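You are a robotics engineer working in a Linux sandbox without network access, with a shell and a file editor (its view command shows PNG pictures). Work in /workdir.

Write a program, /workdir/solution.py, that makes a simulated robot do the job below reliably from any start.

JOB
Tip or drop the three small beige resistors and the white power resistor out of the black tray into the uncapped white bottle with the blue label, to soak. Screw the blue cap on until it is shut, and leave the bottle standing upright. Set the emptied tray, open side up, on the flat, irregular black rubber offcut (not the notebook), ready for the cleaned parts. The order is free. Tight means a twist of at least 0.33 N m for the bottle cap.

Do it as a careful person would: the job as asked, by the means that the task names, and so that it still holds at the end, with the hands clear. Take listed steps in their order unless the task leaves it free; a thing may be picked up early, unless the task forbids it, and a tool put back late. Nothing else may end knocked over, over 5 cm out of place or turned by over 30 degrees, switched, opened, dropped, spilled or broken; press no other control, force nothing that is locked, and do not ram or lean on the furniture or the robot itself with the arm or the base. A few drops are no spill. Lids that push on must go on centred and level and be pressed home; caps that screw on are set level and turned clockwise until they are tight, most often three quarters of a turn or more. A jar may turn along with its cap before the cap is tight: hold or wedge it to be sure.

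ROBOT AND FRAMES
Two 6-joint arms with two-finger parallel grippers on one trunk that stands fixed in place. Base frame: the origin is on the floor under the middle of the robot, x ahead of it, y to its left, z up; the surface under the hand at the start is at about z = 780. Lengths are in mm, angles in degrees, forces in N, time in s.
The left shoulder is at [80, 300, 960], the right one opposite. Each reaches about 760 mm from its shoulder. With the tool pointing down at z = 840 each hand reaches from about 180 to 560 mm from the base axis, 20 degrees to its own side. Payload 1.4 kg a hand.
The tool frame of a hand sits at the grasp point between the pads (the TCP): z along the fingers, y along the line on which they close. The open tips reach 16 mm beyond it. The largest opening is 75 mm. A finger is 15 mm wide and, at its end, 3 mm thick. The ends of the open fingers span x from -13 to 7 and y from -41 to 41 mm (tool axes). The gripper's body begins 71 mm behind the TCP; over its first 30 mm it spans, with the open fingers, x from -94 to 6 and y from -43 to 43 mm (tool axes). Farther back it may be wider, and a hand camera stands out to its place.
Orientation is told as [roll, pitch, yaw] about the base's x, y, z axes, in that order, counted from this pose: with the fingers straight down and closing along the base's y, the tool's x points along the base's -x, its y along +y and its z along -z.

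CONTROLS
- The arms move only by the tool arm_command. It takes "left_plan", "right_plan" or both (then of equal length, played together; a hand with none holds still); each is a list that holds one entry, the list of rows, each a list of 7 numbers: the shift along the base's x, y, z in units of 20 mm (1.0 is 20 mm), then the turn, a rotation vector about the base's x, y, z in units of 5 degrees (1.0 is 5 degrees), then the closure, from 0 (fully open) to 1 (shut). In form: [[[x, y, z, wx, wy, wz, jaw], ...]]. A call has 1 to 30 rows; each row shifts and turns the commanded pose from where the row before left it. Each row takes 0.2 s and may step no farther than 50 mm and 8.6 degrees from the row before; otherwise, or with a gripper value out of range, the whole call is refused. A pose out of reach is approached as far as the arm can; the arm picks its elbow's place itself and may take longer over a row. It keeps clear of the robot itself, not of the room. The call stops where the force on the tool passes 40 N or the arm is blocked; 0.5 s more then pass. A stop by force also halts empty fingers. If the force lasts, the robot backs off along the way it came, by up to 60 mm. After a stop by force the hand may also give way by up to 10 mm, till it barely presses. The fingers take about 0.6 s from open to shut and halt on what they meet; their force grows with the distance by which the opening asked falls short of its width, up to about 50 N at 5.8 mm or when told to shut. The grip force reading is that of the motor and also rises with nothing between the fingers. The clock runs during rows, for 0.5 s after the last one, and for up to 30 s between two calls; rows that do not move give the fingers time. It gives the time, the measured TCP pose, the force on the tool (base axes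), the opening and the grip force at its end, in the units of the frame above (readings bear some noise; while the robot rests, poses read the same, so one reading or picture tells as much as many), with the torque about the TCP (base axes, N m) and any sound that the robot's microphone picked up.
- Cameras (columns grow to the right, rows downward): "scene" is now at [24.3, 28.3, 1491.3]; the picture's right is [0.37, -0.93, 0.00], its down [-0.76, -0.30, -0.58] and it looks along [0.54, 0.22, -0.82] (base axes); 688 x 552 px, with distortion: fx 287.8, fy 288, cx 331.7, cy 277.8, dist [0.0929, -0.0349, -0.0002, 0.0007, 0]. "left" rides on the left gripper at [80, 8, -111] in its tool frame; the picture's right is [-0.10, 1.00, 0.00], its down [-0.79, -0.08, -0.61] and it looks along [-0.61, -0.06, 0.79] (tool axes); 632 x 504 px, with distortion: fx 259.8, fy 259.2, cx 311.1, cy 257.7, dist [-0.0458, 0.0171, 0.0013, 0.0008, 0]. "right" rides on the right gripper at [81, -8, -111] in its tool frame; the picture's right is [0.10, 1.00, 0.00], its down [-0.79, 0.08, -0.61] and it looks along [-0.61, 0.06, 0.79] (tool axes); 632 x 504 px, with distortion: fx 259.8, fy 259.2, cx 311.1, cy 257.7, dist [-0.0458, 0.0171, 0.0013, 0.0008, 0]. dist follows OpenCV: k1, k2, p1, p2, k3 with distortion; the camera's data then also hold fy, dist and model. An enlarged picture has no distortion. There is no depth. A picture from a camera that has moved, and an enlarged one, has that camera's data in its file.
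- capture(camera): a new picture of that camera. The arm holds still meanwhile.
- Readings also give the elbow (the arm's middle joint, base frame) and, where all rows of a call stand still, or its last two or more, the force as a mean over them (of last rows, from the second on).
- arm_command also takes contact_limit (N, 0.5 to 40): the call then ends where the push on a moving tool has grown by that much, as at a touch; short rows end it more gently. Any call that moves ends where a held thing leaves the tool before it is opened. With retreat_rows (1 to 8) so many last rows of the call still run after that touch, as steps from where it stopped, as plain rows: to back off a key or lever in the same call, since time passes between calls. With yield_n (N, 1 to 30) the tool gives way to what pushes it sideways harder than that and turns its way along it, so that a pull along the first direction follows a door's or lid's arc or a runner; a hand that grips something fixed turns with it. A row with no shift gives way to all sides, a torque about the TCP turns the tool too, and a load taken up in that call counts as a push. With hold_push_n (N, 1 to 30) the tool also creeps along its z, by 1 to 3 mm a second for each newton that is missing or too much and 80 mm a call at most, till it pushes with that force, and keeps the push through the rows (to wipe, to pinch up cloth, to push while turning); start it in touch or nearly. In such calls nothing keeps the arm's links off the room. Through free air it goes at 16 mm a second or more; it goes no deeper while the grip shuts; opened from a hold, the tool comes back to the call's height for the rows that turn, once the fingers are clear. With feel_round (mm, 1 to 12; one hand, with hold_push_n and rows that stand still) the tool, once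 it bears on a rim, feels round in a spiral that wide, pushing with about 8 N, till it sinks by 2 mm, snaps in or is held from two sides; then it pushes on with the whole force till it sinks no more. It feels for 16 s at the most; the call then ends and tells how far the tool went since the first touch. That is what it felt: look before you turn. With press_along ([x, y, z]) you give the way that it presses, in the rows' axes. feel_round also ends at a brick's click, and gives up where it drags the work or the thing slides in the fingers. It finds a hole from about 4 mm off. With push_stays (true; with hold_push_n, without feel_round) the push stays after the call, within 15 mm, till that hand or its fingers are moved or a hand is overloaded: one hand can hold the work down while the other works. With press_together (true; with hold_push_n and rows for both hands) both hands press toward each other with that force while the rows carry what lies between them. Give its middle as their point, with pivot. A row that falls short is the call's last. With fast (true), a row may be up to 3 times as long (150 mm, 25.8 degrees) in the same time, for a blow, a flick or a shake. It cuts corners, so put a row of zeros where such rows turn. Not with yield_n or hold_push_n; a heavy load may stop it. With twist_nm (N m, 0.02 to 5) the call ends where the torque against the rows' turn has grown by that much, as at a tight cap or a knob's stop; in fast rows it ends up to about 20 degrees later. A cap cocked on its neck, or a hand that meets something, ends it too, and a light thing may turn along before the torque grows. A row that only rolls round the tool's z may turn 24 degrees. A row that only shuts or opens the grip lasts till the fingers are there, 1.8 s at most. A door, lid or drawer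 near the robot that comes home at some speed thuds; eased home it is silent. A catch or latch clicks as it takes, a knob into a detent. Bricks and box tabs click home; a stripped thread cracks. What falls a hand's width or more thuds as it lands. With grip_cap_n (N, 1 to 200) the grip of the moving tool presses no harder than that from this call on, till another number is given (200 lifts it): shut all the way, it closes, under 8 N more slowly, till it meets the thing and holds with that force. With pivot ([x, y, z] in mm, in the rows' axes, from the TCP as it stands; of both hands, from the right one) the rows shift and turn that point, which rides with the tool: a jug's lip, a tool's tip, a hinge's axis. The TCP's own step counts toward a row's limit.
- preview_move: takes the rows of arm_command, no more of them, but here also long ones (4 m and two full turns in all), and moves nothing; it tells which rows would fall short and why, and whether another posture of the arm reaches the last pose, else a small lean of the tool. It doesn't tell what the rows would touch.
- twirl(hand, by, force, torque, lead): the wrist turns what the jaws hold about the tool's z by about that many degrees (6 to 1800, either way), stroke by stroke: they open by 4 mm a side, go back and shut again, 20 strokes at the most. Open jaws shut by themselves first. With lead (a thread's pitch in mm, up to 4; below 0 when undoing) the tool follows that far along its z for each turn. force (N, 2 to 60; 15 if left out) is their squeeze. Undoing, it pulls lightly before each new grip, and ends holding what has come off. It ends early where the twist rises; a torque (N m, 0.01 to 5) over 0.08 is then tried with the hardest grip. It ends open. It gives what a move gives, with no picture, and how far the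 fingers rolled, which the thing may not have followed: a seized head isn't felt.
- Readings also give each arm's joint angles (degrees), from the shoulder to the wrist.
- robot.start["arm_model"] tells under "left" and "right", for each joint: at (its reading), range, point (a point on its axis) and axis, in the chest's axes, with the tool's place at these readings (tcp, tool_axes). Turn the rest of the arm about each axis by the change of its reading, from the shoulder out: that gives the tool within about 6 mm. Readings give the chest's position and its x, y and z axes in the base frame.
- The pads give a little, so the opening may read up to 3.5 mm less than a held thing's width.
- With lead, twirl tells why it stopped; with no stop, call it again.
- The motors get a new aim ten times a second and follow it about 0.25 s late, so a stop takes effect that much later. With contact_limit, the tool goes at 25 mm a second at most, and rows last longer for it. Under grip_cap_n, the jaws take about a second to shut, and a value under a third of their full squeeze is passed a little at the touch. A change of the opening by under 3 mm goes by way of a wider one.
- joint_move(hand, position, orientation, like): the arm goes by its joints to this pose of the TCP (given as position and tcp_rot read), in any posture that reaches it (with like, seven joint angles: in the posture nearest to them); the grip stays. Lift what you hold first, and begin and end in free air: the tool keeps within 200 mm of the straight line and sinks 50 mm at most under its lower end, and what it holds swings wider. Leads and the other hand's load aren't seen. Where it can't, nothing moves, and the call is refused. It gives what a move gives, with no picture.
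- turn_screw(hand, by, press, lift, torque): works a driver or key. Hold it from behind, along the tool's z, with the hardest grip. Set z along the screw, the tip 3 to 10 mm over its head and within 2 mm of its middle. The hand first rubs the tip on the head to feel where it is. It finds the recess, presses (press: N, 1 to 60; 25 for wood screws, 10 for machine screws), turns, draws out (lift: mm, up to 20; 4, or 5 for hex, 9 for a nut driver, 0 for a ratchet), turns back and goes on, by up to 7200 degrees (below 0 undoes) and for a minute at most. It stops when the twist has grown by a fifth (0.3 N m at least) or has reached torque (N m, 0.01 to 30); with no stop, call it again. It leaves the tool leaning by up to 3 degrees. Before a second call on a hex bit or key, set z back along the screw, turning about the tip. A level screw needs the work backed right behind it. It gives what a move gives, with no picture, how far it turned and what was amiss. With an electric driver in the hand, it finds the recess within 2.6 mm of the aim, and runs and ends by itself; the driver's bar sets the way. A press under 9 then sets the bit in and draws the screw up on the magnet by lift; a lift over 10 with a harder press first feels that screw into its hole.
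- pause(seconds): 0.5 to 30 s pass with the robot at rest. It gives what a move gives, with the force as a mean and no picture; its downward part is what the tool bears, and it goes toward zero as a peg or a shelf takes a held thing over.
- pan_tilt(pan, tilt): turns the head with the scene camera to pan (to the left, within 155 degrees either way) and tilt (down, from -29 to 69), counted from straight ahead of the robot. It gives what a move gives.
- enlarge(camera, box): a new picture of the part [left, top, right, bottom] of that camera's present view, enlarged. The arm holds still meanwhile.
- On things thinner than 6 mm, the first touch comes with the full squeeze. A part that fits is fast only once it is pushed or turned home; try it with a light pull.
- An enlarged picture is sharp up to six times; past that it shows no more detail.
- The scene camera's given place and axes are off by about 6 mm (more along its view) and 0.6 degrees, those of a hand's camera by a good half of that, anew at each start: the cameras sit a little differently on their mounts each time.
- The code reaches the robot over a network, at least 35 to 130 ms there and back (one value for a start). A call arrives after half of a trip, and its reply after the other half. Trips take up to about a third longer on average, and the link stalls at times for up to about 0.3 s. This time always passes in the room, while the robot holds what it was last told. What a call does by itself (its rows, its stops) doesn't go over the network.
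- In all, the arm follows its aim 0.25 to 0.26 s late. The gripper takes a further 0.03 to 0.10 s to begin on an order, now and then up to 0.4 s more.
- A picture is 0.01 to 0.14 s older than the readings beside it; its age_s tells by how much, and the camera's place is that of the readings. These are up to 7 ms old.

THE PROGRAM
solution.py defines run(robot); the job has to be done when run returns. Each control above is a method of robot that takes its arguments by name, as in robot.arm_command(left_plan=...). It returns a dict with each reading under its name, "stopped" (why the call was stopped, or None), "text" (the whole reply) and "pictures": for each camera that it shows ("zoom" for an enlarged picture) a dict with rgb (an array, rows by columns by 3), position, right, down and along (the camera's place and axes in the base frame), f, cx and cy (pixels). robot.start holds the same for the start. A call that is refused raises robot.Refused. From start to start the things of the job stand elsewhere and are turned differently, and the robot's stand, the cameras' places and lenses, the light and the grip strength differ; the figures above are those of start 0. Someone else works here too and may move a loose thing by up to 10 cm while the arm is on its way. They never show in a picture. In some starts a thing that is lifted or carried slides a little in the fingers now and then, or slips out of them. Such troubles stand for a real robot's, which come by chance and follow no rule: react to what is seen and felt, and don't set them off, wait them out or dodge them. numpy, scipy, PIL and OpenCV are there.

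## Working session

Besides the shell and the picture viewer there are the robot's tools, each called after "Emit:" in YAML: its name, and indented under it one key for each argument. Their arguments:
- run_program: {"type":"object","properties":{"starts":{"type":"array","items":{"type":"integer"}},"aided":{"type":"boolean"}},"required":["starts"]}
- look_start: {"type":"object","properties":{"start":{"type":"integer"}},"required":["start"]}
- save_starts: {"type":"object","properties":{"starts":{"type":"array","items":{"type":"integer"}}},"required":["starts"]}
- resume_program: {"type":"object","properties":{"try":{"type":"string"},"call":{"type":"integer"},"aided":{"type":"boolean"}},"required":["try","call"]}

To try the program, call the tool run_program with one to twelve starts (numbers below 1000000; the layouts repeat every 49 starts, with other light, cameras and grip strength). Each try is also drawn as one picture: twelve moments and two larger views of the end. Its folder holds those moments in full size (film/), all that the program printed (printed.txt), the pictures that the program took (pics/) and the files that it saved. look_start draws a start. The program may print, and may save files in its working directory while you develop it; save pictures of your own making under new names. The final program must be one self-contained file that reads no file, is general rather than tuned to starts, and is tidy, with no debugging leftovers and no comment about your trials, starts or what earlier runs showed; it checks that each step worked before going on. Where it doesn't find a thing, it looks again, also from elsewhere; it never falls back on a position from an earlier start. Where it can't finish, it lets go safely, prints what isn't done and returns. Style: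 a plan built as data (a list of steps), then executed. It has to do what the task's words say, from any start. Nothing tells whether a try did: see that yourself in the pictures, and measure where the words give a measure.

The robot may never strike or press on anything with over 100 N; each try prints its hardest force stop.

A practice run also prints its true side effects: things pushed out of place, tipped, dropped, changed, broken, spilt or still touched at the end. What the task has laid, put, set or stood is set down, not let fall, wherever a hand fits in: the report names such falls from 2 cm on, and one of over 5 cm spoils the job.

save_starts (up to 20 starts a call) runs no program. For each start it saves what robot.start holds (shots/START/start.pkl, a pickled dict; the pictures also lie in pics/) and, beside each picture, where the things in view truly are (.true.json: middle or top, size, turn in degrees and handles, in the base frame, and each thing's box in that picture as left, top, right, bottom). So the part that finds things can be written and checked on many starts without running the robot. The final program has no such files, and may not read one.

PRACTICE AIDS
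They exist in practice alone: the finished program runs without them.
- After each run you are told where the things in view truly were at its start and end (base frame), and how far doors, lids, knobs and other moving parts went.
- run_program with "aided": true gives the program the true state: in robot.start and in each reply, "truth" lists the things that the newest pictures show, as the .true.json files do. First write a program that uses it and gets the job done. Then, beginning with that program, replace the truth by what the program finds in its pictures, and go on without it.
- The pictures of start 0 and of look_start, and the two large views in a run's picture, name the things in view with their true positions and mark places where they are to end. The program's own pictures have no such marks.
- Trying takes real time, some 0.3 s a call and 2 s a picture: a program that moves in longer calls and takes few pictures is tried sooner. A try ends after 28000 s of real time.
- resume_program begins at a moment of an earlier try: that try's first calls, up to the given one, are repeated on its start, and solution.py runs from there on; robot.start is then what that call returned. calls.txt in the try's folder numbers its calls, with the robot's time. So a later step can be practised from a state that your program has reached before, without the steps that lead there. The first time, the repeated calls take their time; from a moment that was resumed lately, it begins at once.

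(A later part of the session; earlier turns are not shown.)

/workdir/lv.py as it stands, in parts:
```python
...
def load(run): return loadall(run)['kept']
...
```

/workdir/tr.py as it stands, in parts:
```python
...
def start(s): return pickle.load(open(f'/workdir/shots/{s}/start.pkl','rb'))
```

```bash
cd /workdir && python -c "
import pickle
for s in (44,93):
    d=pickle.load(open(f'shots/{s}/start.pkl','rb'))
    print(s, d['text'][:1500])
    print(d['arm_model'])
"; cat src/40_arm.py
```

```text
44 time_s: 0.0
left_position: [240.3, 313.3, 873.1]
left_tcp_rot: [13.0, -37.2, -19.7]
left_contact_force: [-1.6, -0.7, 0.6]
left_torque: [0.01, 0.02, 0.0]
left_gripper_width: 75.1
left_grip_force: 0.1
left_joint angles: [0.5, -51.9, 0.0, 164.0, 28.8, 91.1, -15.2]
left_elbow: [-128.0, 302.1, 1123.0]
right_position: [240.8, -312.0, 873.8]
right_tcp_rot: [-12.0, -37.6, 19.1]
right_contact_force: [-0.5, 0.2, -0.3]
right_torque: [0.02, 0.01, 0.03]
right_gripper_width: 75.1
right_grip_force: 0.0
right_joint angles: [-0.3, -51.8, 0.0, 163.9, 28.8, 89.9, -15.2]
right_elbow: [-128.0, -298.9, 1123.1]
chest position: [0.1, 0.1, 959.9]
chest axes: [[1.0, 0.0, 0.0], [0.0, 1.0, 0.0], [0.0, 0.0, 1.0]]
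head pan, tilt: [-37.6, 62.6]
{'left': {'at': [0.51, -51.86, 0.0, 163.98, 28.84, 91.13, -15.17], 'range': [[-148.0, 173.0], [-88.0, 118.0], [0.0, 0.0], [2.0, 175.0], [-88.0, 88.0], [2.0, 178.0], [-118.0, 118.0]], 'point': [[60.0, 300.0, -40.9], [80.0, 299.8, 0.0], [80.0, 299.8, 0.0], [-127.6, 301.6, 163.0], [121.9, 299.4, 126.4], [199.2, 298.8, 93.8], [190.8, 299.5, 41.5]], 'axis': [[0.0, 0.0, -1.0], [0.0088, 1.0, 0.0], [0.0, 0.0, 0.0], [0.0088, 1.0, 0.0], [0.0088, 1.0, 0.0], [0.7767, -0.0068, 0.6299], [-0.6299, -0.0142, 0.7765]], 'slides': [False, False, False, False, False, False, False], 'tcp': [240.3, 313.2, -86.8], 'tool_axes': [[-0.7506, 0.2682, -0.6039], [0.1997, 0.9632, 0.1797], [0.6299, 0.0142, -0.7765]]}, 'right': {'at': [-0.26, -51.83, 0.0, 163.85, 28.81, 89.91, -15.23], 'range': [[-148.0, 173.0], [-88.0, 118.0], [0.0, 0.0], [2.0, 175.0], [-88.0, 88.0], [2.0, 178.0], [-118.0, 118.0]], 'point': [[60.0, -300.0, -40.9], [80.0, -300.1, 0.0], [80.0, -300.1, 0.0], [-127.5, -299.1, 163.2], [122.1, -300.3, 126.9], [199.4, -300.6, 94.5], [191.1, -300.5, 42.2]], 'axis': [[0.0, 0.0, 1.0], [0.0045, 1.0, 0.0], [0.0, 0.0, 0.0], [0.0045, 1.0, 0.0], [0.0045, 1.0, 0.0], [-0.7753, 0.0035, -0.6316], [0.6316, -0.0013, -0.7753]], 'slides': [False, False, False, False, False, False, False], 'tcp': [240.9, -312.1, -86.2], 'tool_axes': [[-0.749, -0.2594, -0.6097], [-0.2003, 0.9658, -0.1648], [0.6316, -0.0013, -0.7753]]}}
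93 time_s: 0.0
left_position: [240.3, 313.1, 873.2]
left_tcp_rot: [13.0, -37.2, -19.7]
left_contact_force: [-0.9, -0.1, -0.2]
left_torque: [-0.02, 0.01, 0.01]
left_gripper_width: 75.0
left_grip_force: 0.0
left_joint angles: [0.5, -51.9, 0.0, 164.0, 28.8, 91.1, -15.2]
left_elbow: [-128.2, 302.0, 1123.0]
right_position: [240.8, -312.2, 873.8]
right_tcp_rot: [-12.0, -37.6, 19.1]
right_contact_force: [-0.2, 0.6, -0.3]
right_torque: [0.0, 0.01, 0.0]
right_gripper_width: 75.0
right_grip_force: 0.1
right_joint angles: [-0.3, -51.8, 0.0, 163.9, 28.8, 89.9, -15.2]
right_elbow: [-128.1, -299.0, 1122.8]
chest position: [-0.1, -0.0, 959.9]
chest axes: [[1.0, 0.0, 0.0], [0.0, 1.0, 0.0], [0.0, 0.0, 1.0]]
head pan, tilt: [-47.1, 51.2]
{'left': {'at': [0.5, -51.86, 0.0, 163.98, 28.84, 91.13, -15.17], 'range': [[-148.0, 173.0], [-88.0, 118.0], [0.0, 0.0], [2.0, 175.0], [-88.0, 88.0], [2.0, 178.0], [-118.0, 118.0]], 'point': [[60.0, 300.0, -40.9], [80.0, 299.8, 0.0], [80.0, 299.8, 0.0], [-127.6, 301.6, 163.0], [121.9, 299.4, 126.4], [199.2, 298.8, 93.8], [190.8, 299.5, 41.5]], 'axis': [[0.0, 0.0, -1.0], [0.0088, 1.0, 0.0], [0.0, 0.0, 0.0], [0.0088, 1.0, 0.0], [0.0088, 1.0, 0.0], [0.7767, -0.0068, 0.6299], [-0.6299, -0.0141, 0.7765]], 'slides': [False, False, False, False, False, False, False], 'tcp': [240.3, 313.2, -86.8], 'tool_axes': [[-0.7505, 0.2682, -0.6039], [0.1998, 0.9632, 0.1796], [0.6299, 0.0141, -0.7765]]}, 'right': {'at': [-0.26, -51.83, 0.0, 163.85, 28.8, 89.92, -15.23], 'range': [[-148.0, 173.0], [-88.0, 118.0], [0.0, 0.0], [2.0, 175.0], [-88.0, 88.0], [2.0, 178.0], [-118.0, 118.0]], 'point': [[60.0, -300.0, -40.9], [80.0, -300.1, 0.0], [80.0, -300.1, 0.0], [-127.5, -299.1, 163.2], [122.1, -300.3, 126.9], [199.4, -300.6, 94.5], [191.1, -300.5, 42.2]], 'axis': [[0.0, 0.0, 1.0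], [0.0045, 1.0, 0.0], [0.0, 0.0, 0.0], [0.0045, 1.0, 0.0], [0.0045, 1.0, 0.0], [-0.7752, 0.0035, -0.6317], [0.6317, -0.0015, -0.7752]], 'slides': [False, False, False, False, False, False, False], 'tcp': [240.9, -312.1, -86.2], 'tool_axes': [[-0.7489, -0.2594, -0.6098], [-0.2002, 0.9658, -0.1649], [0.6317, -0.0015, -0.7752]]}}
# ---------------------------------------------------------------- the robot

FULL_OPENING = 75.0
TIP_Z = 16.0
PAD_MIDDLE = np.array([-2.5, 0.0, 11.0])
TIP_CORNER = np.array([5.2, 1.8, TIP_Z])  # a fingertip's foremost point in its camera; y counts from the pad
FINGER = np.array([[x, y, z] for z, xs, ys in [(16.6, (6, -10.5), (-0.3, 4.0)), (0, (8, -14), (-0.3, 9)),
                                               (-58, (9, -84), (-0.3, 31))] for x in xs for y in ys])
GRIPPER_BODY = np.array([[x, y, z] for x in (8, -96) for y in (-70, 70) for z in (-66, -101)])
FINGER_BALLS = np.array([[-3, 2, 9, 7], [-4, 3, -5, 10], [-8, 5, -22, 15], [-12, 12, -45, 20],
                         [-35, 8, -38, 16], [-62, 12, -60, 22], [-35, 12, -62, 22]], float)
HAND_BALLS = np.array([[-18, 25, -84, 27], [-18, -25, -84, 27], [-70, 25, -84, 27], [-70, -25, -84, 27],
                       [-48, 0, -120, 40], [-44, 0, -166, 42], [-90, 0, -166, 40],
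                       [87, 0, -120, 19], [50, 0, -125, 14], [15, 0, -125, 14]], float)
FRICTION_LAG = np.array([0.17, 0.6, 0.33, 0.24, 0.18, 0.25])
DROOP_LIMIT = np.array([1.0, 3.0, 3.0, 3.0, 1.5, 1.5])
JOINT_SCATTER, BLOCKED_STRAIN = 0.15, 2.5
JOINT_CHOICES = np.array(list(np.ndindex(*[2] * 6)))[1:]


def eased(count, ramp):
    """Shares of a way at which the rows end, slower at both ends."""
    pace = np.minimum(ramp, np.minimum(np.arange(1, count + 1), np.arange(count, 0, -1)))
    return np.cumsum(pace) / pace.sum()


def balls_at(hand, q, opening):
    """Balls that fill the fingers (first), the hand and the arm: centres for each posture, and radii."""
    links = links_at(hand, np.atleast_2d(q))
    finger = FINGER_BALLS + [0, opening / 2, 0, 0]
    balls = np.vstack([finger, finger * [1, -1, 1, 1], HAND_BALLS])
    on_hand = links.p[:, None] + balls[:, :3] @ links.R.transpose(0, 2, 1)
    on_arm = np.stack([links.pitch + share * (links.elbow - links.pitch) for share in np.linspace(0, 1, 5)], 1)
    return np.concatenate([on_hand, on_arm], 1), np.r_[balls[:, 3], [55.0] * 5]


def gap_to_arm(points, hand, pose, opening):
    centres, radii = balls_at(hand, joints_for(hand, pose), opening)
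    return (np.linalg.norm(points[..., None, :] - centres[0], axis=-1) - radii).min(-1)


def gap_to_plate(points):
    return np.linalg.norm((abs(points - PLATE_MIDDLE) - PLATE_HALF).clip(0), axis=-1)


def fingertip_in(view, tip):
    """The pixel of the dark finger's foremost point; the view and the tip are given in the tool's frame."""
    grey = blur(view.rgb.mean(-1), 0.8)
    middle = view.project(tip)
    near = cv2.circle(np.zeros(grey.shape, np.uint8), middle.astype(int).tolist(), 75, 1, -1) > 0
    finger, behind = np.percentile(grey[near], [2, 50])
    if behind < 1.6 * finger + 15:
        return None
    pixels = max(blobs(near & (grey < (finger + behind) / 2), 1), key=len)[:, ::-1]
    rays = view.rays(pixels)
    lead = view.focal[0] * np.arctan2(rays[:, 0], rays[:, 2])
    apex = pixels[lead > lead.max() - 2].mean(0)
    pointed = 120 < np.sum(lead > lead.max() - 20) < 650
    return apex if pointed and np.linalg.norm(apex - middle) < 62 else None


class Rig:
    """The robot with its latest readings and its head camera."""

    def __init__(self, robot):
        self.robot = robot
        self.state = dict(robot.start)
        self.lenses = {name: View(picture) for name, picture in robot.start.get("pictures", {}).items()}

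    def call(self, control, **arguments):
        try:
            reply = getattr(self.robot, control)(**arguments)
        except self.robot.Refused as refusal:
            raise Failed(f"{control} was refused: {refusal}") from refusal
        self.state.update(reply)
        return reply

    def wait(self, seconds):
        return self.call("pause", seconds=seconds)

    def capture(self, camera):
        self.lenses[camera] = View(self.call("capture", camera=camera)["pictures"][camera])
        return self.lenses[camera]

    def enlarge(self, camera, pixels):
        """An enlarged picture that takes in these pixels of the camera's view."""
        size = self.lenses[camera].size
        low, high = np.clip([pixels.min(0), pixels.max(0)], 0, size)
        half = size / 2 * np.clip(((high - low) / size).max(), 1 / 6, 0.8)
        middle = np.clip((low + high) / 2, half, size - half)
        box = [int(edge) for edge in np.r_[middle - half, middle + half]]
        return View(self.call("enlarge", camera=camera, box=box)["pictures"]["zoom"])


class Arm:
    """One arm, moved in true poses; `aim` is its commanded pose as the robot itself reckons it."""

    def __init__(self, rig, name):
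        self.rig, self.name = rig, name
        self.errors = ArmErrors(name)
        self.aim, self.aim_known = self.reading(), True
        self.opening = min(self.width(), FULL_OPENING)
        self.droop = np.zeros(6)
        self.mount = None
        self.load = self.gripped_as = self.taken_at = self.way_out = None

    def reads(self, what):
        return np.array(self.rig.state[f"{self.name}_{what}"], float)

    def reading(self):
        turned = Rotation.from_euler("xyz", self.reads("tcp_rot"), degrees=True).as_matrix()
        return Pose(self.reads("position"), turned @ TOOL_DOWN)

    def pose(self):
        return self.errors.true(self.reading())

    def posture(self):
        return joints_for(self.name, self.aim)

    def angles(self):
        return joints_for(self.name, self.reading())

    def width(self):
        return float(self.reads("gripper_width"))

    def slack(self, *poses):
        """The least angle that any joint has left at these poses."""
        return min(joint_slack(self.errors.joints(pose, rounds=0)) for pose in poses)

    def play(self, aims, in_touch=False, **options):
        """Runs through the aims; tells why the robot stopped early, or None. Free moves show how the joints droop."""
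        closure, rows = float(np.clip(1 - self.opening / FULL_OPENING, 0, 1)), []
        before, late_aim = self.angles(), joints_for(self.name, [self.aim, *aims][-5:][0])
        for aim in aims:
            row = self.aim.way_to(aim) / np.repeat([20, 5], 3)
            parts = int(max(np.linalg.norm(row[:3]) / 2.4, np.linalg.norm(row[3:]) / 1.68)) + 1
            rows += [[*(row / parts).tolist(), closure]] * parts
            self.aim = aim
        for first in range(0, len(rows), 30):
            reply = self.rig.call("arm_command", **{f"{self.name}_plan": [rows[first:first + 30]]}, **options)
            why = reply["stopped"] or ("it fell short" if "out of reach" in reply["text"] else None)
            if why:
                self.aim, self.aim_known = self.reading(), False
                return why
        sense = np.sign(self.posture() - late_aim)
        moved = ((self.angles() - before) * sense > 0.2) & (not in_touch)
        if moved.any() and not self.aim_known:
            self.aim = pose_at(self.name, self.angles() + self.droop + moved * sense * FRICTION_LAG)
            self.aim_known = True
        droop = np.clip(self.posture() - self.angles() - sense * FRICTION_LAG, -DROOP_LIMIT, DROOP_LIMIT)
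        self.droop += 0.6 * (droop - self.droop) * moved
        return None

    def must_play(self, aims, **options):
        why = self.play(aims, **options)
        if why:
            raise Failed(f"the {self.name} hand was stopped: {why}")

    def aims_for(self, poses):
        """Aims that take the tool through true poses: each moving joint is led by its lag."""
        aim, at, aims = self.posture(), self.angles(), []
        for q in map(self.errors.joints, poses):
            moving = abs(q - at) > 0.15
            aim, at = np.where(moving, q + self.droop + np.sign(q - at) * FRICTION_LAG, aim), np.where(moving, q, at)
            aims.append(pose_at(self.name, aim))
        return aims

    def go(self, pose, step=12.0, **options):
        """Moves in a straight line and slows down at its end."""
        start = self.pose()
        way = start.way_to(pose)
        count = int(max(np.linalg.norm(way[:3]), 3 * np.linalg.norm(way[3:])) / step) + 3
        if self.slack(pose) < 1.5:
            raise Failed(f"the {self.name} arm does not reach {pose.p.round()}")
        self.must_play(self.aims_for([start.part_way(pose, share) for share in eased(count, 3)]), **options)
        note("   go", self.pose().way_to(pose))

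    def sweep(self, postures, step=36.0):
        """Moves through joint postures, easing in and out."""
        corners = [self.posture(), *postures]
        q = np.vstack([np.linspace(a, b, 40) for a, b in zip(corners, corners[1:])])
        links = links_at(self.name, q)
        rows = np.max([np.linalg.norm(np.diff(links.p, axis=0), axis=1) / step,
                       np.linalg.norm(turn_between(links.R[:-1], links.R[1:]), axis=1) / 7.5,
                       abs(np.diff(q, axis=0)).max(1) / 8.0], 0)
        along = np.r_[0, np.cumsum(rows + 1e-9)]
        marks = eased(int(along[-1]) + 5, 5) * along[-1]
        self.must_play([pose_at(self.name, at) for at in np.array([np.interp(marks, along, j) for j in q.T]).T])

    def settle(self, pose, across, height):
        """Trims the tool onto a pose. Every joint that moves adds scatter, so it moves only those that pay."""
        weights = 1 / np.array([across, across, height, 1.2, 1.2, 1.2])
        for good_enough in np.linspace(1.2, 2.4, 6):
            q, way = self.angles(), self.pose().way_to(pose) * weights
            strain = self.posture() - self.droop - q
            note("   settle", way / weights)
            if np.linalg.norm(way) < good_enough or abs(strain).max() > BLOCKED_STRAIN:
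                return
            levers = weights * [pose_at(self.name, q).way_to(pose_at(self.name, q + one)) for one in np.eye(6)]
            trims = np.array([np.linalg.pinv((levers * moving[:, None]).T) @ way * moving for moving in JOINT_CHOICES])
            left = ((trims @ levers - way) ** 2).sum(1) + JOINT_CHOICES @ ((JOINT_SCATTER * levers) ** 2).sum(1)
            trim = trims[left.argmin()]
            sense = np.sign(trim)
            slack = (0.8 * FRICTION_LAG - sense * strain).clip(0, 2 * FRICTION_LAG)
            self.must_play([pose_at(self.name, self.posture() + 0.9 * trim + sense * slack)])

    def jaws(self, opening, **options):
        self.opening = opening
        self.play([self.aim], in_touch=True, **options)

    def withdraw(self):
        """Lets go and leaves the place of work the way it came."""
        if self.way_out:
            opening, shift = self.way_out
            self.jaws(opening)
            self.load = None
            self.must_play(self.aims_for([self.pose().moved(share * shift) for share in eased(8, 4)]))
            self.way_out = None

    def seen(self, view):
        """A picture of this hand's camera, put at its true pose and with the gripper marked."""
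        on_tool = view.placed(self.mount)
        finger = FINGER + [0, self.width() / 2, 0]
        for part in (finger, finger * [1, -1, 1], GRIPPER_BODY):
            on_tool.cover(part)
        return on_tool.placed(self.pose() @ self.mount)

    def close_up(self, points):
        lens = self.rig.lenses[self.name].placed(self.pose() @ self.mount)
        return self.seen(self.rig.enlarge(self.name, lens.project(points)))

    def gauge(self, shape, guess, doubt):
        """Where a thing stands as seen from this hand, whatever the errors of the arm."""
        self.rig.wait(0.8)
        view = self.close_up(surroundings(shape, guess, 5 + doubt))
        if self.load:
            view.cover(surroundings(self.load.shape, self.load_pose(), 1.5))
        fit = best_fit(view, shape, guess, [doubt] * 3 + [0.7, 0.7, 0 if shape.is_round else 3])
        note("   gauge", shape.name, guess.way_to(fit.pose), fit.support)
        keep(shape.name, view, fit=fit.pose, support=fit.support)
        if fit.support < shape.least_support:
            raise Failed(f"the {self.name} camera does not see the {shape.name} where it was")
        return fit.pose

    def load_pose(self):
        return self.pose() @ self.load.pose

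    def check_load(self):
        """Looks how the held thing now sits in the fingers; tells whether it was seen there."""
        shape, held = self.load
        view = self.close_up(surroundings(shape, self.load_pose(), 12)).placed(self.mount)
        if isinstance(shape, Resistor):
            fit = best_fit(view, shape, self.gripped_as, [2.5, 0.5, 2, 0.5, 5, 0.5], PAD_MIDDLE)
            if fit.support < 0.7:
                slid = best_fit(view, shape, self.gripped_as, [7, 0.5, 2, 0.5, 12, 0.5], PAD_MIDDLE)
                if slid.support > max(fit.support + 0.12, shape.least_support):
                    fit, self.gripped_as = slid, slid.pose
        else:
            fit = best_fit(view, shape, held, [4, 0.7, 4, 0.7, 8, 0.7], PAD_MIDDLE)
        note("   in hand", self.width(), fit.pose.p, held.way_to(fit.pose), fit.support)
        keep("held", view, fit=fit.pose, support=fit.support, shape=shape.name, anchor=self.gripped_as)
        if fit.support > shape.least_support:
            self.load = Thing(shape, fit.pose)
        return fit.support > shape.least_support

    def find_fingertips(self, stated):
        """The camera's mount that puts both fingertips where it sees them, or None against a dark background."""
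        tips = (TIP_CORNER + [0, self.width() / 2, 0]) * [[1, -1, 1], [1, 1, 1]]
        lens = self.rig.lenses[self.name].placed(stated)
        view = self.rig.enlarge(self.name, lens.project(tips * [1, 1.5, 1])).placed(stated)
        keep("tips", view, hand=self.name, width=self.width())
        found = [fingertip_in(view, tip) for tip in tips]
        if any(pixel is None for pixel in found):
            return None

        def mount(u):
            return stated.moved(6.0 * u[:3], 0.35 * u[3:])

        def misfit(u):
            return np.r_[(view.placed(mount(u)).project(tips) - found).ravel() / 0.5, u]

        fit = least_squares(misfit, np.zeros(6))
        note("tips", self.name, fit.x, fit.cost)
        return mount(fit.x) if fit.cost < 12 else None
```

View /workdir/runs/029_start44/film.png

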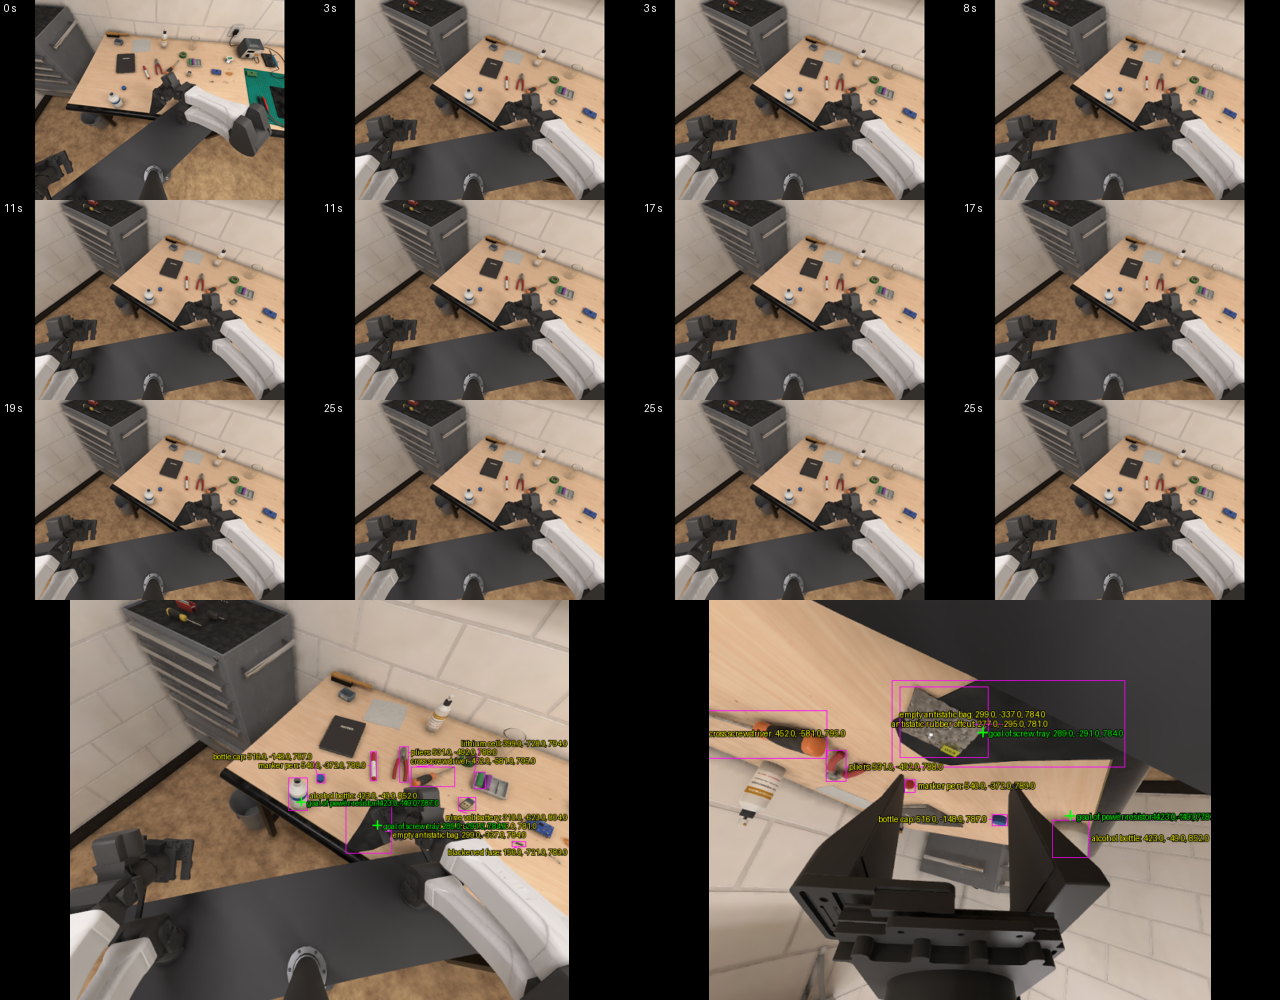

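```bash
cd /workdir && cat src/50_cell.py && python - <<'E'
import pickle,glob,numpy as np
for f in sorted(glob.glob('shots/*/start.pkl'), key=lambda f:int(f.split('/')[1])):
    d=pickle.load(open(f,'rb'))
    print(f.split('/')[1], d['left_joint angles'], d['left_position'], d['right_joint angles'], d['right_position'])
E
```

```text
# ---------------------------------------------------------------- looking and getting about

HEAD = dict(pan=-10, tilt=60)
TILES = [(200, -500), (200, 500), *product((430, 660), (-330, 0, 330))]
TILES_BEHIND_ARMS = [(150, -640), (150, 640)]  # what the arms hide once they are parked
SOFT_RIM = 0.11  # the support that the tray loses from close by, where its rounded rim shows no sharp inner edge
WORK_MIDDLE = np.array([450.0, 0.0, BENCH_Z])
TUCKED = np.array([0.0, 0.0, 85.0, 60.0, 90.0, 0.0])
PARKED = np.array([-95.0, -10.0, 90.0, 40.0, 90.0, 0.0])
FACING_WALL = np.array([0.0, -10.0, 90.0, 30.0, 90.0, 0.0])


def swung(posture, swing):
    return np.r_[swing, posture[1:]]


class Cell:
    """The robot at its bench: what it knows of the things there, and how it sees and moves among them."""

    def __init__(self, robot):
        self.rig = Rig(robot)
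        self.arms = {name: Arm(self.rig, name) for name in SIDE}
        self.bench = None
        self.head_error = 0.0
        self.shapes = {"tray": TRAY, "bottle": BOTTLE, "cap": CAP, "offcut": OFFCUT}
        self.places = {}
        self.bottle_home = None
        self.loose, self.soaking = [], 0
        self.cap_seated, self.cap_twist = False, 0.0
        self.setbacks = 0

    def choose(self, choices):
        """The best of the choices, which each begin with their merit; after setbacks, others get their turn."""
        luck = np.random.default_rng(self.setbacks).normal(size=len(choices)) * min(1.5 * self.setbacks, 5)
        return choices[np.argmax([choice[0] for choice in choices] + luck)][1:]

    def other(self, arm):
        return self.arms["left" if arm.name == "right" else "right"]

    def nearest_arms(self, point):
        return sorted(self.arms.values(), key=lambda arm: apart(arm_base(arm.name), point))

    def clearance(self, arm, postures):
        """The room that the arm has left at each posture: to the low things, the bottle and the robot itself."""
        centres, radii = balls_at(arm.name, postures, arm.width())
        other = self.other(arm)
        gaps = [centres[..., 2] - BENCH_Z - TRAY_HEIGHT - 15, gap_to_plate(centres),
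                gap_to_arm(centres, other.name, other.pose(), other.width())]
        if "bottle" in self.places:
            gaps.append(BOTTLE.gap(self.places["bottle"].local(centres)))
        return (np.min(gaps, 0) - radii).min(1)

    def route(self, arm, goal):
        """Postures that lead to the goal with room to spare; tries ever wider detours."""
        start, draw = arm.posture(), np.random.default_rng(1)
        best, least = None, np.inf
        for k in range(250):
            size = min(k / 60, 1.5)
            detours = size * (draw.normal(size=(2, 6)) * [8, 12, 12, 15, 5, 10] + [0, -16, 0, 8, 0, 0])
            corners = [start, start + detours[0], goal + detours[1], goal]
            q = np.vstack([np.linspace(a, b, n) for a, b, n in zip(corners, corners[1:], (10, 40, 10))])
            if k and min(map(joint_slack, corners[1:3])) < 3:
                continue
            q += arm.errors.joint_errors(q, arm.errors.values)
            room = self.clearance(arm, q)
            gone = np.r_[0, np.cumsum(np.linalg.norm(np.diff(links_at(arm.name, q).p, axis=0), axis=1))]
            wanted = np.minimum(35, np.minimum(room[0] + 0.2 * gone, room[-1] + 0.2 * (gone[-1] - gone)) - 3)
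            if (wanted - room).max() < least:
                best, least = corners[1:], (wanted - room).max()
            if least <= 0:
                break
        note("   route", arm.name, k, least, goal)
        if least > 12:
            raise Failed(f"the {arm.name} arm has no free way to where it is needed")
        return best

    def travel(self, arm, pose, step=36.0):
        goal = arm.errors.joints(pose)
        if joint_slack(goal) < 0.5:
            raise Failed(f"the {arm.name} arm does not reach {pose.p.round()}")
        arm.sweep(self.route(arm, goal), step)

    @staticmethod
    def is_parked(arm):
        return abs(arm.posture() - PARKED).max() <= 5

    def park(self, arm):
        if not self.is_parked(arm):
            arm.sweep([*self.route(arm, swung(TUCKED, arm.posture()[0])), PARKED])

    def park_both(self):
        for arm in self.arms.values():
            self.park(arm)

    def wide_view(self, camera):
        """A camera's whole view at its true pose; a hand's camera also teaches the arm its errors."""
        if camera == "scene":
            view = self.rig.capture(camera)
            return keep("scene", view.placed(view.pose.raised(-self.head_error)))
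        arm = self.arms[camera]
        self.rig.wait(0.8)
        view = arm.seen(self.rig.capture(camera))
        fixed = self.bench.fix(view, 25, [[0, 0, 0]]) if arm.errors.samples else None
        fixed = fixed or self.bench.fix(view, 65, [swing * UP for swing in (0, 3.5, -3.5, 7, -7)])
        if fixed:
            note("   fix", camera, arm.pose().way_to(fixed.pose @ arm.mount.inverse()))
            arm.errors.learn(arm.reading(), fixed.pose @ arm.mount.inverse())
        else: note("   NO FIX")  #DEV
        return keep("wide", fixed or view, tool=arm.pose(), reading=arm.reading(), hand=camera, fixed=bool(fixed))

    def close_view(self, camera, points):
        if camera != "scene":
            return self.arms[camera].close_up(points)
        lens = self.rig.lenses[camera]
        view = self.rig.enlarge(camera, lens.placed(lens.pose.raised(-self.head_error)).project(points))
        return view.placed(view.pose.raised(-self.head_error))

    def last_place(self, name):
        return self.places.get(name, self.places.get("bottle", Pose(WORK_MIDDLE)))

    def standing(self, margin):
        """The corners of each known thing that stands up from the bench."""
        return [surroundings(self.shapes[name], pose, margin) for name, pose in self.places.items() if name != "offcut"]

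    def touches_offcut(self, shape, pose):
        offcut, foot = self.places.get("offcut"), self.bench.patch(pose.at(shape.corners))
        return bool(offcut) and (foot & self.bench.patch(offcut.at(OFFCUT.corners))).any()

    def examine(self, camera, shape, guess, doubt, free_height=0.5):
        """Takes a close look and fits a thing that rests within about `doubt` mm of the guess."""
        view, tilt = self.close_view(camera, surroundings(shape, guess, 8 + doubt)), 0.4
        if shape is OFFCUT:
            view.covered |= ~self.bench.read(self.bench.top, view.on_level(np.indices(view.size).T, BENCH_Z))
            for corners in self.standing(4):
                view.cover(corners)
        elif shape.name == "bottle":
            free_height = 10.0 if camera == "scene" else 1.5
        elif self.touches_offcut(shape, guess):
            free_height, tilt = 3.0, 2.0
        spread = [doubt, doubt, free_height, tilt, tilt, 0 if shape.is_round else 5]
        pose, support = best_fit(view, shape, guess, spread)
        note("   examine", camera, shape.name, guess.way_to(pose), support)
        keep(shape.name, view, fit=pose, support=support, camera=camera)
        if shape.name == "bottle" and camera == "scene":
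            pose = Pose(view.on_level(view.project(pose.at(100 * UP)), BENCH_Z + 100) - 100 * UP)
        return Fit(pose, support)

    def guesses_in(self, view, name):
        guesses = guesses_for(self.shapes[name], view, self.bench)
        if self.shapes[name].is_round or name in self.places:
            guesses.sort(key=lambda each: apart(each.p, self.last_place(name).p))
        return guesses[:5]

    def guesses(self, camera, name):
        """Where a thing may be in a camera's present view; closer looks follow only when they are needed."""
        view, last = self.wide_view(camera), self.places.get(name)
        guesses = self.guesses_in(view, name)
        if last:
            guesses.insert(sum(apart(guess.p, last.p) < 60 for guess in guesses), last)
        yield from guesses
        if name == "tray" and "offcut" in self.places:
            middle = np.r_[self.places["offcut"].p[:2], BENCH_Z + OFFCUT_HEIGHT]
            yield from frame_guesses(view, middle, TRAY_HALF - 1.2, TRAY_HEIGHT, 2.0, 125)
        if self.shapes[name].is_round and camera == "scene":
            yield from self.guesses_in(self.close_view(camera, self.last_place(name).p + ring(280, 0)), name)

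    def spot(self, camera, name, free_height=1.0):
        """Seeks a thing in all of a camera's present view, and notes its place."""
        shape = self.shapes[name]
        best = Fit(None, shape.least_support)
        for guess in self.guesses(camera, name):
            best = max(best, self.examine(camera, shape, guess, 12, free_height), key=lambda fit: fit.support)
            if best.support > shape.least_support + 0.1:
                break
        if best.pose:
            self.places[name] = best.pose
        return best.pose

    def lookouts(self, arm, target):
        """High poses from which a hand's camera sees the target and the bench around it."""
        base = arm_base(arm.name)
        heading = np.clip(bearing(target - base), -45, 45)
        return [Pose(base + radius * toward(heading + aside) + 40 * UP, tool(heading + turned, lean))
                for radius, aside, turned, lean in [(390, 0, 0, 15), (430, -18, 25, 25), (430, 18, -25, 25)]]

    def overlooks(self, arm, target):
        """The high pose right over the target, if the arm reaches it."""
        pose = Pose([*target[:2], BENCH_Z + 200], tool(bearing(target - arm_base(arm.name)), 10))
        return [pose] if arm.slack(pose) > 8 else []

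    def search(self, look, target):
        """Looks from the head, then from both hands over and around the target, till `look` gives something."""
        self.park_both()
        found = look("scene")
        for arm in self.nearest_arms(target):
            for lookout in self.overlooks(arm, target) + self.lookouts(arm, target):
                if not found:
                    self.travel(arm, lookout)
                    found = look(arm.name)
            self.park(arm)
        return found

    def find(self, name):
        pose = self.search(partial(self.spot, name=name), self.last_place(name).p)
        if pose is None:
            raise Failed(f"the {name} is not to be seen")
        note("found", name, pose)
        return pose

    def look_at(self, arm, shape, guess, doubt):
        self.wide_view(arm.name)
        pose, support = self.examine(arm.name, shape, guess, doubt)
        if support < shape.least_support - SOFT_RIM * (shape is TRAY):
            raise Failed(f"the {shape.name} is no longer seen where it was")
        return pose

    def clear_the_view(self):
        for arm in self.arms.values():
            if not self.is_parked(arm):
                arm.go(arm.pose().raised(95))
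                arm.sweep([swung(TUCKED, arm.posture()[0]), PARKED])

    def bench_tiles(self, middles):
        return [keep("map", self.close_view("scene", [*at, BENCH_Z] + rounded_box(140, 185, 0, 1))) for at in middles]

    def map_bench(self):
        """Maps the bench; the tray's known size tells how far the head camera's height is off."""
        self.rig.call("pan_tilt", **HEAD)
        self.rig.wait(0.8)
        self.wide_view("scene")
        tiles = self.bench_tiles(TILES_BEHIND_ARMS)
        self.clear_the_view()
        tiles += self.bench_tiles(TILES)
        self.bench = Bench(tiles)
        tray = self.spot("scene", "tray", free_height=20)
        if tray:
            error = tray.p[2] - BENCH_Z
            self.head_error, self.places["tray"] = self.head_error + error, tray.raised(-error)
            self.bench = Bench([tile.placed(tile.pose.raised(-error)) for tile in tiles])
        self.spot("scene", "bottle")

    def calibrate(self, name):
        """Finds where the hand's camera sits against its fingers, and a first measure of the arm's errors."""
        arm, mounts = self.arms[name], []
        for swing in (-45, -20, 0, 20, -70, -95):
            arm.sweep([swung(FACING_WALL, swing)])
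            self.rig.wait(0.8)
            mount = arm.find_fingertips(arm.reading().inverse() @ self.rig.capture(name).pose)
            if mount and any(np.linalg.norm(mount.local(TIP_CORNER) - each.local(TIP_CORNER)) < 0.8 for each in mounts):
                arm.mount = mount
                break
            mounts += [mount] if mount else []
        else:
            raise Failed(f"the {name} camera does not make out its fingertips")
        target = min([each.p for each in self.places.values()] or [WORK_MIDDLE], key=lambda p: apart(p, arm_base(name)))
        for lookout in self.lookouts(arm, target):
            self.travel(arm, lookout)
            self.wide_view(name)
        self.park(arm)
        if not arm.errors.samples:
            raise Failed(f"the {name} camera does not recognise the bench")


0 [0.3, 26.8, 0.0, 93.2, 59.8, 90.4, -0.2] [397.9, 299.5, 884.4] [-0.3, 26.8, 0.0, 93.3, 59.8, 89.9, -0.3] [397.7, -301.7, 884.2]
1 [0.3, 26.7, 0.0, 93.3, 59.5, 90.4, -0.2] [398.9, 299.5, 884.7] [-61.6, 24.1, 0.0, 97.2, 58.1, 90.6, -61.5] [190.9, -627.0, 885.2]
2 [0.3, 26.7, 0.0, 93.1, 60.4, 90.3, -0.2] [396.6, 299.1, 886.4] [-43.7, 27.0, 0.0, 92.4, 60.0, 90.7, -43.5] [293.1, -567.6, 887.0]
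3 [0.3, 7.8, 0.0, 118.3, 53.6, 90.4, -0.2] [306.2, 300.1, 885.0] [-0.2, 26.8, 0.0, 93.3, 59.9, 90.2, -0.3] [397.0, -302.0, 884.5]
4 [-0.3, 26.8, 0.0, 93.2, 60.0, 89.6, -0.2] [397.0, 300.7, 884.8] [-0.3, 26.8, 0.0, 93.3, 59.7, 89.9, -0.3] [397.7, -301.4, 884.2]
5 [-0.3, 26.7, 0.0, 93.2, 60.0, 89.5, -0.3] [397.0, 300.4, 885.5] [-0.2, 26.8, 0.0, 93.3, 59.7, 90.3, -0.3] [397.9, -302.4, 884.3]
6 [-0.1, 26.6, 0.0, 92.4, 61.5, 90.5, -0.2] [395.1, 302.4, 889.8] [0.2, 26.8, 0.0, 93.2, 59.6, 90.4, 0.6] [398.3, -299.2, 884.4]
7 [-0.3, 26.6, 0.0, 93.3, 60.0, 89.7, -0.2] [397.1, 300.9, 885.5] [0.3, 26.8, 0.0, 93.3, 59.8, 89.7, -0.3] [397.3, -298.0, 884.0]
8 [0.0, 26.6, 0.0, 93.2, 60.0, 90.4, -0.4] [397.6, 301.2, 885.8] [-0.3, 26.7, 0.0, 93.3, 59.6, 90.4, -0.3] [398.2, -303.2, 884.6]
9 [-0.3, 26.6, 0.0, 93.1, 60.4, 90.4, -0.3] [396.6, 303.3, 886.5] [-49.5, 26.8, 0.0, 93.1, 59.4, 90.5, -49.5] [264.4, -593.0, 885.1]
10 [-0.1, 26.8, 0.0, 93.3, 59.8, 90.3, -0.3] [397.4, 301.5, 884.3] [0.2, 26.7, 0.0, 93.2, 59.8, 89.6, -0.2] [398.0, -298.3, 885.0]
11 [0.1, 26.7, 0.0, 93.2, 60.0, 90.4, -0.2] [397.7, 301.0, 885.8] [-0.2, 26.8, 0.0, 93.3, 59.9, 89.7, -0.3] [397.5, -300.6, 884.9]
12 [-0.3, 26.7, 0.0, 93.3, 59.8, 89.7, -0.3] [398.0, 301.1, 885.2] [-50.7, 27.4, 0.0, 93.7, 59.4, 90.6, -50.6] [255.4, -595.2, 879.3]
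13 [0.2, 7.8, 0.0, 116.8, 55.5, 89.5, -0.6] [307.2, 297.8, 891.4] [0.1, 26.6, 0.0, 93.3, 59.8, 90.4, -0.3] [397.7, -300.5, 885.5]
14 [0.0, 26.6, 0.0, 93.0, 60.1, 90.4, -0.3] [398.1, 301.5, 886.7] [0.1, 26.6, 0.0, 93.3, 59.8, 90.3, -0.3] [397.8, -300.4, 885.6]
15 [0.0, 7.8, 0.0, 118.2, 53.6, 90.2, -0.2] [307.3, 301.0, 885.2] [-0.2, 26.8, 0.0, 93.3, 59.9, 89.7, -0.3] [397.3, -300.9, 884.8]
16 [0.2, 26.7, 0.0, 93.1, 60.1, 90.4, -0.2] [397.3, 299.8, 886.2] [-0.3, 26.7, 0.0, 93.3, 59.6, 89.8, -0.3] [398.3, -301.4, 884.7]
17 [-0.5, 26.8, 0.0, 93.2, 60.1, 89.6, -0.3] [397.0, 301.6, 885.2] [-0.2, 26.8, 0.0, 93.3, 59.7, 90.5, -0.3] [397.9, -302.9, 884.5]
18 [-0.2, 26.7, 0.0, 93.1, 59.9, 89.5, -0.3] [398.1, 300.1, 885.4] [-0.3, 26.7, 0.0, 93.3, 59.6, 90.2, -0.3] [398.7, -302.5, 884.3]
19 [-0.3, 26.7, 0.0, 93.2, 59.9, 90.4, -0.2] [397.9, 303.1, 885.7] [-0.2, 26.8, 0.0, 93.3, 59.8, 90.3, -0.3] [397.7, -302.3, 884.4]
20 [0.0, 26.6, 0.0, 93.3, 59.9, 89.5, -0.3] [397.3, 298.8, 885.4] [-62.0, 24.6, 0.0, 97.2, 58.1, 90.7, -61.8] [187.6, -627.7, 882.2]
21 [0.3, 7.9, 0.0, 118.3, 53.8, 90.4, -0.3] [305.8, 300.0, 885.1] [-0.3, 26.8, 0.0, 93.3, 59.8, 90.4, -0.2] [397.7, -302.8, 884.7]
22 [-0.3, 26.6, 0.0, 93.2, 59.8, 90.4, -0.3] [398.4, 302.9, 885.7] [-0.2, 26.8, 0.0, 93.3, 59.8, 90.3, -0.2] [397.5, -302.5, 884.6]
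23 [0.3, 26.6, 0.0, 92.5, 61.8, 90.3, -0.2] [393.3, 299.5, 889.5] [-0.2, 26.8, 0.0, 93.4, 60.4, 90.5, -0.4] [394.4, -302.6, 884.8]
24 [-0.1, 7.8, 0.0, 118.1, 53.7, 90.3, -0.3] [307.1, 301.6, 885.6] [0.2, 26.6, 0.0, 93.3, 59.8, 90.3, -0.2] [397.9, -299.7, 885.3]
25 [0.3, 25.9, 0.0, 91.2, 61.8, 89.8, -0.3] [401.3, 297.5, 897.6] [-0.3, 26.7, 0.0, 93.3, 59.7, 90.5, -0.3] [397.8, -303.3, 884.6]
26 [-0.2, 26.7, 0.0, 93.3, 60.0, 90.5, -0.2] [397.2, 302.9, 885.2] [-0.3, 26.7, 0.0, 93.4, 59.8, 90.3, -0.2] [397.2, -302.8, 884.6]
27 [-0.2, 26.7, 0.0, 93.1, 59.5, 90.2, -0.3] [399.8, 302.0, 885.2] [0.2, 26.9, 0.0, 93.3, 60.0, 90.4, -0.3] [396.6, -300.3, 883.8]
28 [0.1, 26.6, 0.0, 92.9, 60.2, 90.3, -0.3] [398.5, 300.8, 887.1] [0.2, 26.6, 0.0, 93.2, 59.6, 90.3, -0.3] [398.9, -300.1, 885.6]
29 [0.3, 26.6, 0.0, 93.2, 60.0, 90.4, -0.2] [397.3, 299.7, 885.4] [0.0, 26.7, 0.0, 93.3, 59.8, 89.6, -0.3] [397.9, -299.4, 884.7]
30 [0.3, 26.8, 0.0, 93.0, 59.9, 90.4, -0.3] [398.7, 299.6, 885.6] [0.1, 26.6, 0.0, 93.3, 59.8, 90.4, -0.2] [398.0, -300.4, 885.2]
31 [0.3, 26.6, 0.0, 93.1, 61.2, 90.8, -0.2] [393.1, 300.9, 887.0] [0.2, 26.8, 0.0, 93.4, 59.8, 89.5, -0.2] [397.4, -297.5, 884.0]
32 [0.1, 26.7, 0.0, 93.3, 60.0, 90.3, -0.4] [396.9, 300.8, 885.4] [-45.2, 26.5, 0.0, 92.9, 59.7, 90.5, -45.0] [286.0, -573.6, 888.1]
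33 [-0.2, 26.7, 0.0, 93.3, 59.7, 89.7, -0.3] [398.2, 300.2, 885.2] [-0.3, 26.8, 0.0, 93.4, 60.1, 89.7, -0.3] [396.1, -301.0, 884.2]
34 [0.3, 26.7, 0.0, 93.2, 59.9, 90.1, -0.3] [397.8, 299.0, 885.4] [-0.2, 26.7, 0.0, 93.3, 59.7, 90.4, -0.3] [397.7, -302.7, 884.2]
35 [-0.3, 26.6, 0.0, 93.4, 59.8, 90.6, -0.3] [397.0, 303.9, 884.9] [-0.3, 26.9, 0.0, 93.4, 59.5, 90.3, -0.4] [397.8, -303.1, 883.1]
36 [-0.3, 26.7, 0.0, 93.4, 60.0, 89.6, -0.2] [396.5, 300.5, 884.7] [-0.2, 26.8, 0.0, 93.3, 60.0, 89.8, -0.3] [396.7, -300.8, 884.1]
37 [0.3, 26.6, 0.0, 92.3, 62.1, 90.4, -0.2] [393.3, 299.6, 890.6] [-0.1, 26.7, 0.0, 93.3, 59.9, 89.7, -0.3] [397.5, -299.6, 884.8]
38 [0.3, 26.7, 0.0, 93.2, 59.8, 89.6, -0.2] [398.1, 297.9, 885.1] [-0.3, 26.7, 0.0, 93.3, 59.5, 89.8, -0.3] [398.7, -301.2, 884.6]
44 [0.5, -51.9, 0.0, 164.0, 28.8, 91.1, -15.2] [240.3, 313.3, 873.1] [-0.3, -51.8, 0.0, 163.9, 28.8, 89.9, -15.2] [240.8, -312.0, 873.8]
93 [0.5, -51.9, 0.0, 164.0, 28.8, 91.1, -15.2] [240.3, 313.1, 873.2] [-0.3, -51.8, 0.0, 163.9, 28.8, 89.9, -15.2] [240.8, -312.2, 873.8]
```

```bash
cd /workdir && cat src/10_geometry.py; ls runs/029_start44 runs/029_start44/pics
```

```text
import copy
from collections import namedtuple
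from contextlib import suppress
from functools import partial
from itertools import islice, product

import cv2
import numpy as np
from scipy.optimize import least_squares
from scipy.spatial.transform import Rotation

BENCH_Z = 780.0
UP = np.array([0.0, 0.0, 1.0])
SIDE = {"left": 1.0, "right": -1.0}
PLATE_MIDDLE, PLATE_HALF = np.array([53.0, 0.0, 834.0]), np.array([123.0, 438.0, 18.0])  # it carries both arms


class Failed(Exception):
    """A step did not work; the message tells what was seen or felt."""


class NoPlace(Failed):
    """There is nowhere to move a thing to, and it was left alone."""


# ---------------------------------------------------------------- geometry

def unit(v):
    v = np.asarray(v, float)
    return v / np.maximum(np.linalg.norm(v, axis=-1, keepdims=True), 1e-9)


def turn(rotvec):
    return Rotation.from_rotvec(np.asarray(rotvec, float), degrees=True).as_matrix()


def about(axis, degrees):
    return turn(np.multiply.outer(degrees, np.eye(3)[axis]))


def turn_between(a, b):
    return Rotation.from_matrix(b @ np.swapaxes(a, -1, -2)).as_rotvec(degrees=True)


def bearing(v):
    return float(np.degrees(np.arctan2(v[1], v[0])))


def toward(degrees):
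    return about(2, degrees)[..., 0]


def wrap(degrees, period=360.0):
    return (degrees + period / 2) % period - period / 2


def angle_between(a, b):
    return float(np.degrees(np.arccos(np.clip(unit(a) @ unit(b), -1, 1))))


def apart(a, b):
    """Distance along the bench."""
    return np.linalg.norm(np.asarray(a)[..., :2] - np.asarray(b)[..., :2], axis=-1)


class Pose:
    """A place p and axes R (as columns); poses chain with @."""

    def __init__(self, p, R=None):
        self.p = np.array(p, float)
        self.R = np.eye(3) if R is None else R

    def __matmul__(self, other):
        return Pose(self.p + self.R @ other.p, self.R @ other.R)

    def inverse(self):
        return Pose(-self.p @ self.R, self.R.T)

    def at(self, points):
        return self.p + np.asarray(points, float) @ self.R.T

    def local(self, points):
        return (np.asarray(points, float) - self.p) @ self.R

    def moved(self, shift, rotvec=(0, 0, 0)):
        return Pose(self.p + shift, turn(rotvec) @ self.R)

    def raised(self, height):
        return Pose(self.p + height * UP, self.R)

    def way_to(self, other):
        return np.r_[other.p - self.p, turn_between(self.R, other.R)]

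    def part_way(self, other, share):
        way = share * self.way_to(other)
        return self.moved(way[:3], way[3:])

    @property
    def yaw(self):
        return bearing(self.R[:, 0])


TOOL_DOWN = np.diag([-1.0, 1.0, -1.0])


def tool(heading, lean=0.0):
    """Tool axes with the jaws closing across the heading and the fingers raised toward it by lean."""
    return about(2, heading) @ about(1, -lean) @ TOOL_DOWN


# ---------------------------------------------------------------- arm kinematics

JOINT_RANGE = np.array([[-148, 173], [-88, 118], [22, 175], [-88, 88], [2, 178], [-118, 118]], float)
UPPER_ARM, FOREARM, WRIST_LINK = 264.0, np.array([245.0, 0.0, 60.0]), 74.0
WRIST_TO_TCP = np.array([44.0, 0.0, 166.3])
Links = namedtuple("Links", "shoulder elbow pitch wrist p R")


def arm_base(hand):
    return np.array([60.0, 300.0 * SIDE[hand], 960.0])


def links_at(hand, q):
    """Places of the joints and the pose of the tool for one or many sets of six joint angles."""
    q, side = np.asarray(q, float), SIDE[hand]
    swing = about(2, -side * q[..., 0])
    shoulder = arm_base(hand) + 20.0 * swing[..., 0]
    upper = swing @ about(1, q[..., 1])
    elbow = shoulder + UPPER_ARM * upper[..., 2]
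    fore = upper @ about(1, q[..., 2] - 90)
    pitch = elbow + fore @ FOREARM
    link = fore @ about(1, q[..., 3])
    wrist = pitch + WRIST_LINK * link[..., 0]
    R = link @ about(2, side * (q[..., 4] - 90)) @ about(1, 90) @ about(2, -side * q[..., 5])
    return Links(shoulder, elbow, pitch, wrist, wrist + R @ WRIST_TO_TCP, R)


def pose_at(hand, q):
    return Pose(*links_at(hand, q)[-2:])


def joints_for(hand, pose):
    """Joint angles for a pose of the tool; beyond the arm's length the elbow comes out straight."""
    R, side, fore = pose.R, SIDE[hand], np.linalg.norm(FOREARM)
    wrist = pose.at(-WRIST_TO_TCP) - arm_base(hand)
    swing = np.arctan2(wrist[1], wrist[0])
    out = np.array([np.cos(swing), np.sin(swing), 0.0])
    yaw = np.arcsin(np.clip(R[:, 2] @ [-out[1], out[0], 0.0], -1, 1))
    dip = np.arctan2(-R[2, 2], R[:, 2] @ out)
    far, high = wrist @ out - 20.0 - WRIST_LINK * np.cos(dip), wrist[2] + WRIST_LINK * np.sin(dip)
    bend = np.arccos(np.clip((far ** 2 + high ** 2 - UPPER_ARM ** 2 - fore ** 2) / (2 * UPPER_ARM * fore), -1, 1))
    lift = np.arctan2(far, high) - np.arctan2(fore * np.sin(bend), UPPER_ARM + fore * np.cos(bend))
    elbow = bend + np.arctan2(FOREARM[2], FOREARM[0])
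    under = -np.sin(dip) * out - np.cos(dip) * UP
    roll = np.arctan2(under @ R[:, 1], under @ R[:, 0])
    return np.degrees([-side * swing, lift, elbow, dip - lift - elbow + np.pi / 2, np.pi / 2 + side * yaw, side * roll])


def joint_slack(q):
    return float(min((q - JOINT_RANGE[:, 0]).min(), (JOINT_RANGE[:, 1] - q).min()))


class ArmErrors:
    """How an arm's true pose differs from its reading, learnt from poses measured with its camera."""

    # Joint zeros, shift and tilt of the base, shift and tilt of the tool, sag of three joints.
    SPREAD = np.array([1, 1, 1, 4, 4, 4] + [15] * 3 + [0.6] * 2 + [3] * 3 + [0.4] * 2 + [0.3] * 3)
    USUAL = np.array([0] * 16 + [0.3] * 3)

    def __init__(self, hand):
        self.hand = hand
        self.values = self.USUAL.copy()
        self.samples = []
        self.rest = np.zeros(6)

    def joint_errors(self, q, values):
        links = links_at(self.hand, q)
        elbow, pitch, wrist = (apart(at, arm_base(self.hand)) for at in links[1:4])
        levers = np.stack([wrist / 400, (wrist - elbow) / 250, (wrist - pitch) / WRIST_LINK], -1)
        errors = np.zeros_like(q) + values[:6]
        errors[..., 1:4] += values[16:] * levers
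        return errors

    @staticmethod
    def ends(values):
        middle, tilt = np.array([450.0, 0.0, BENCH_Z]), turn([*values[9:11], 0])
        return Pose(middle - tilt @ middle + values[6:9], tilt), Pose(values[11:14], turn([*values[14:16], 0]))

    def modelled(self, q, values):
        links = links_at(self.hand, q + self.joint_errors(q, values))
        base, tip = self.ends(values)
        return base.at(links.p + links.R @ tip.p), base.R @ links.R @ tip.R

    def local_rest(self, q):
        """What the model left unexplained at the latest sample; it fades with the change of posture."""
        if not self.samples:
            return self.rest
        return self.rest * np.exp(-np.sum(((q - self.samples[-1][0]) / [40, 40, 60, 60, 40, 150]) ** 2))

    def true(self, reading):
        q = joints_for(self.hand, reading)
        rest = self.local_rest(q)
        return Pose(*self.modelled(q, self.values)).moved(rest[:3], rest[3:])

    def joints(self, pose, rounds=2):
        """The joint readings at which the tool truly has this pose."""
        base, tip = self.ends(self.values)
        rest, errors = np.zeros(6), self.values[:6]
        for left in range(rounds, -1, -1):
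            q = joints_for(self.hand, base.inverse() @ pose.moved(-rest[:3], -rest[3:]) @ tip.inverse()) - errors
            if left:
                rest, errors = self.local_rest(q), self.joint_errors(q, self.values)
        return q

    def learn(self, reading, pose):
        self.samples = self.samples[-39:] + [(joints_for(self.hand, reading), pose.p, pose.R)]
        q, p, R = (np.array(column) for column in zip(*self.samples))

        def misfit(u):
            place, axes = self.modelled(q, self.USUAL + u * self.SPREAD)
            return np.r_[(place - p).ravel() / 1.2, turn_between(R, axes).ravel() / 0.3, u]

        fit = least_squares(misfit, (self.values - self.USUAL) / self.SPREAD, max_nfev=4)
        self.values = self.USUAL + fit.x * self.SPREAD
        self.rest = Pose(*self.modelled(q[-1], self.values)).way_to(pose)


runs/029_start44:
calls.txt
film
film.png
pics
printed.txt
solution.py

runs/029_start44/pics:
000_left.json
000_left.png
000_right.json
000_right.png
000_scene.json
000_scene.png
003_scene.json
003_scene.png
004_zoom.json
004_zoom.png
005_zoom.json
005_zoom.png
016_scene.json
016_scene.png
017_zoom.json
017_zoom.png
018_zoom.json
018_zoom.png
029_scene.json
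029_scene.png
030_zoom.json
030_zoom.png
031_zoom.json
031_zoom.png
```

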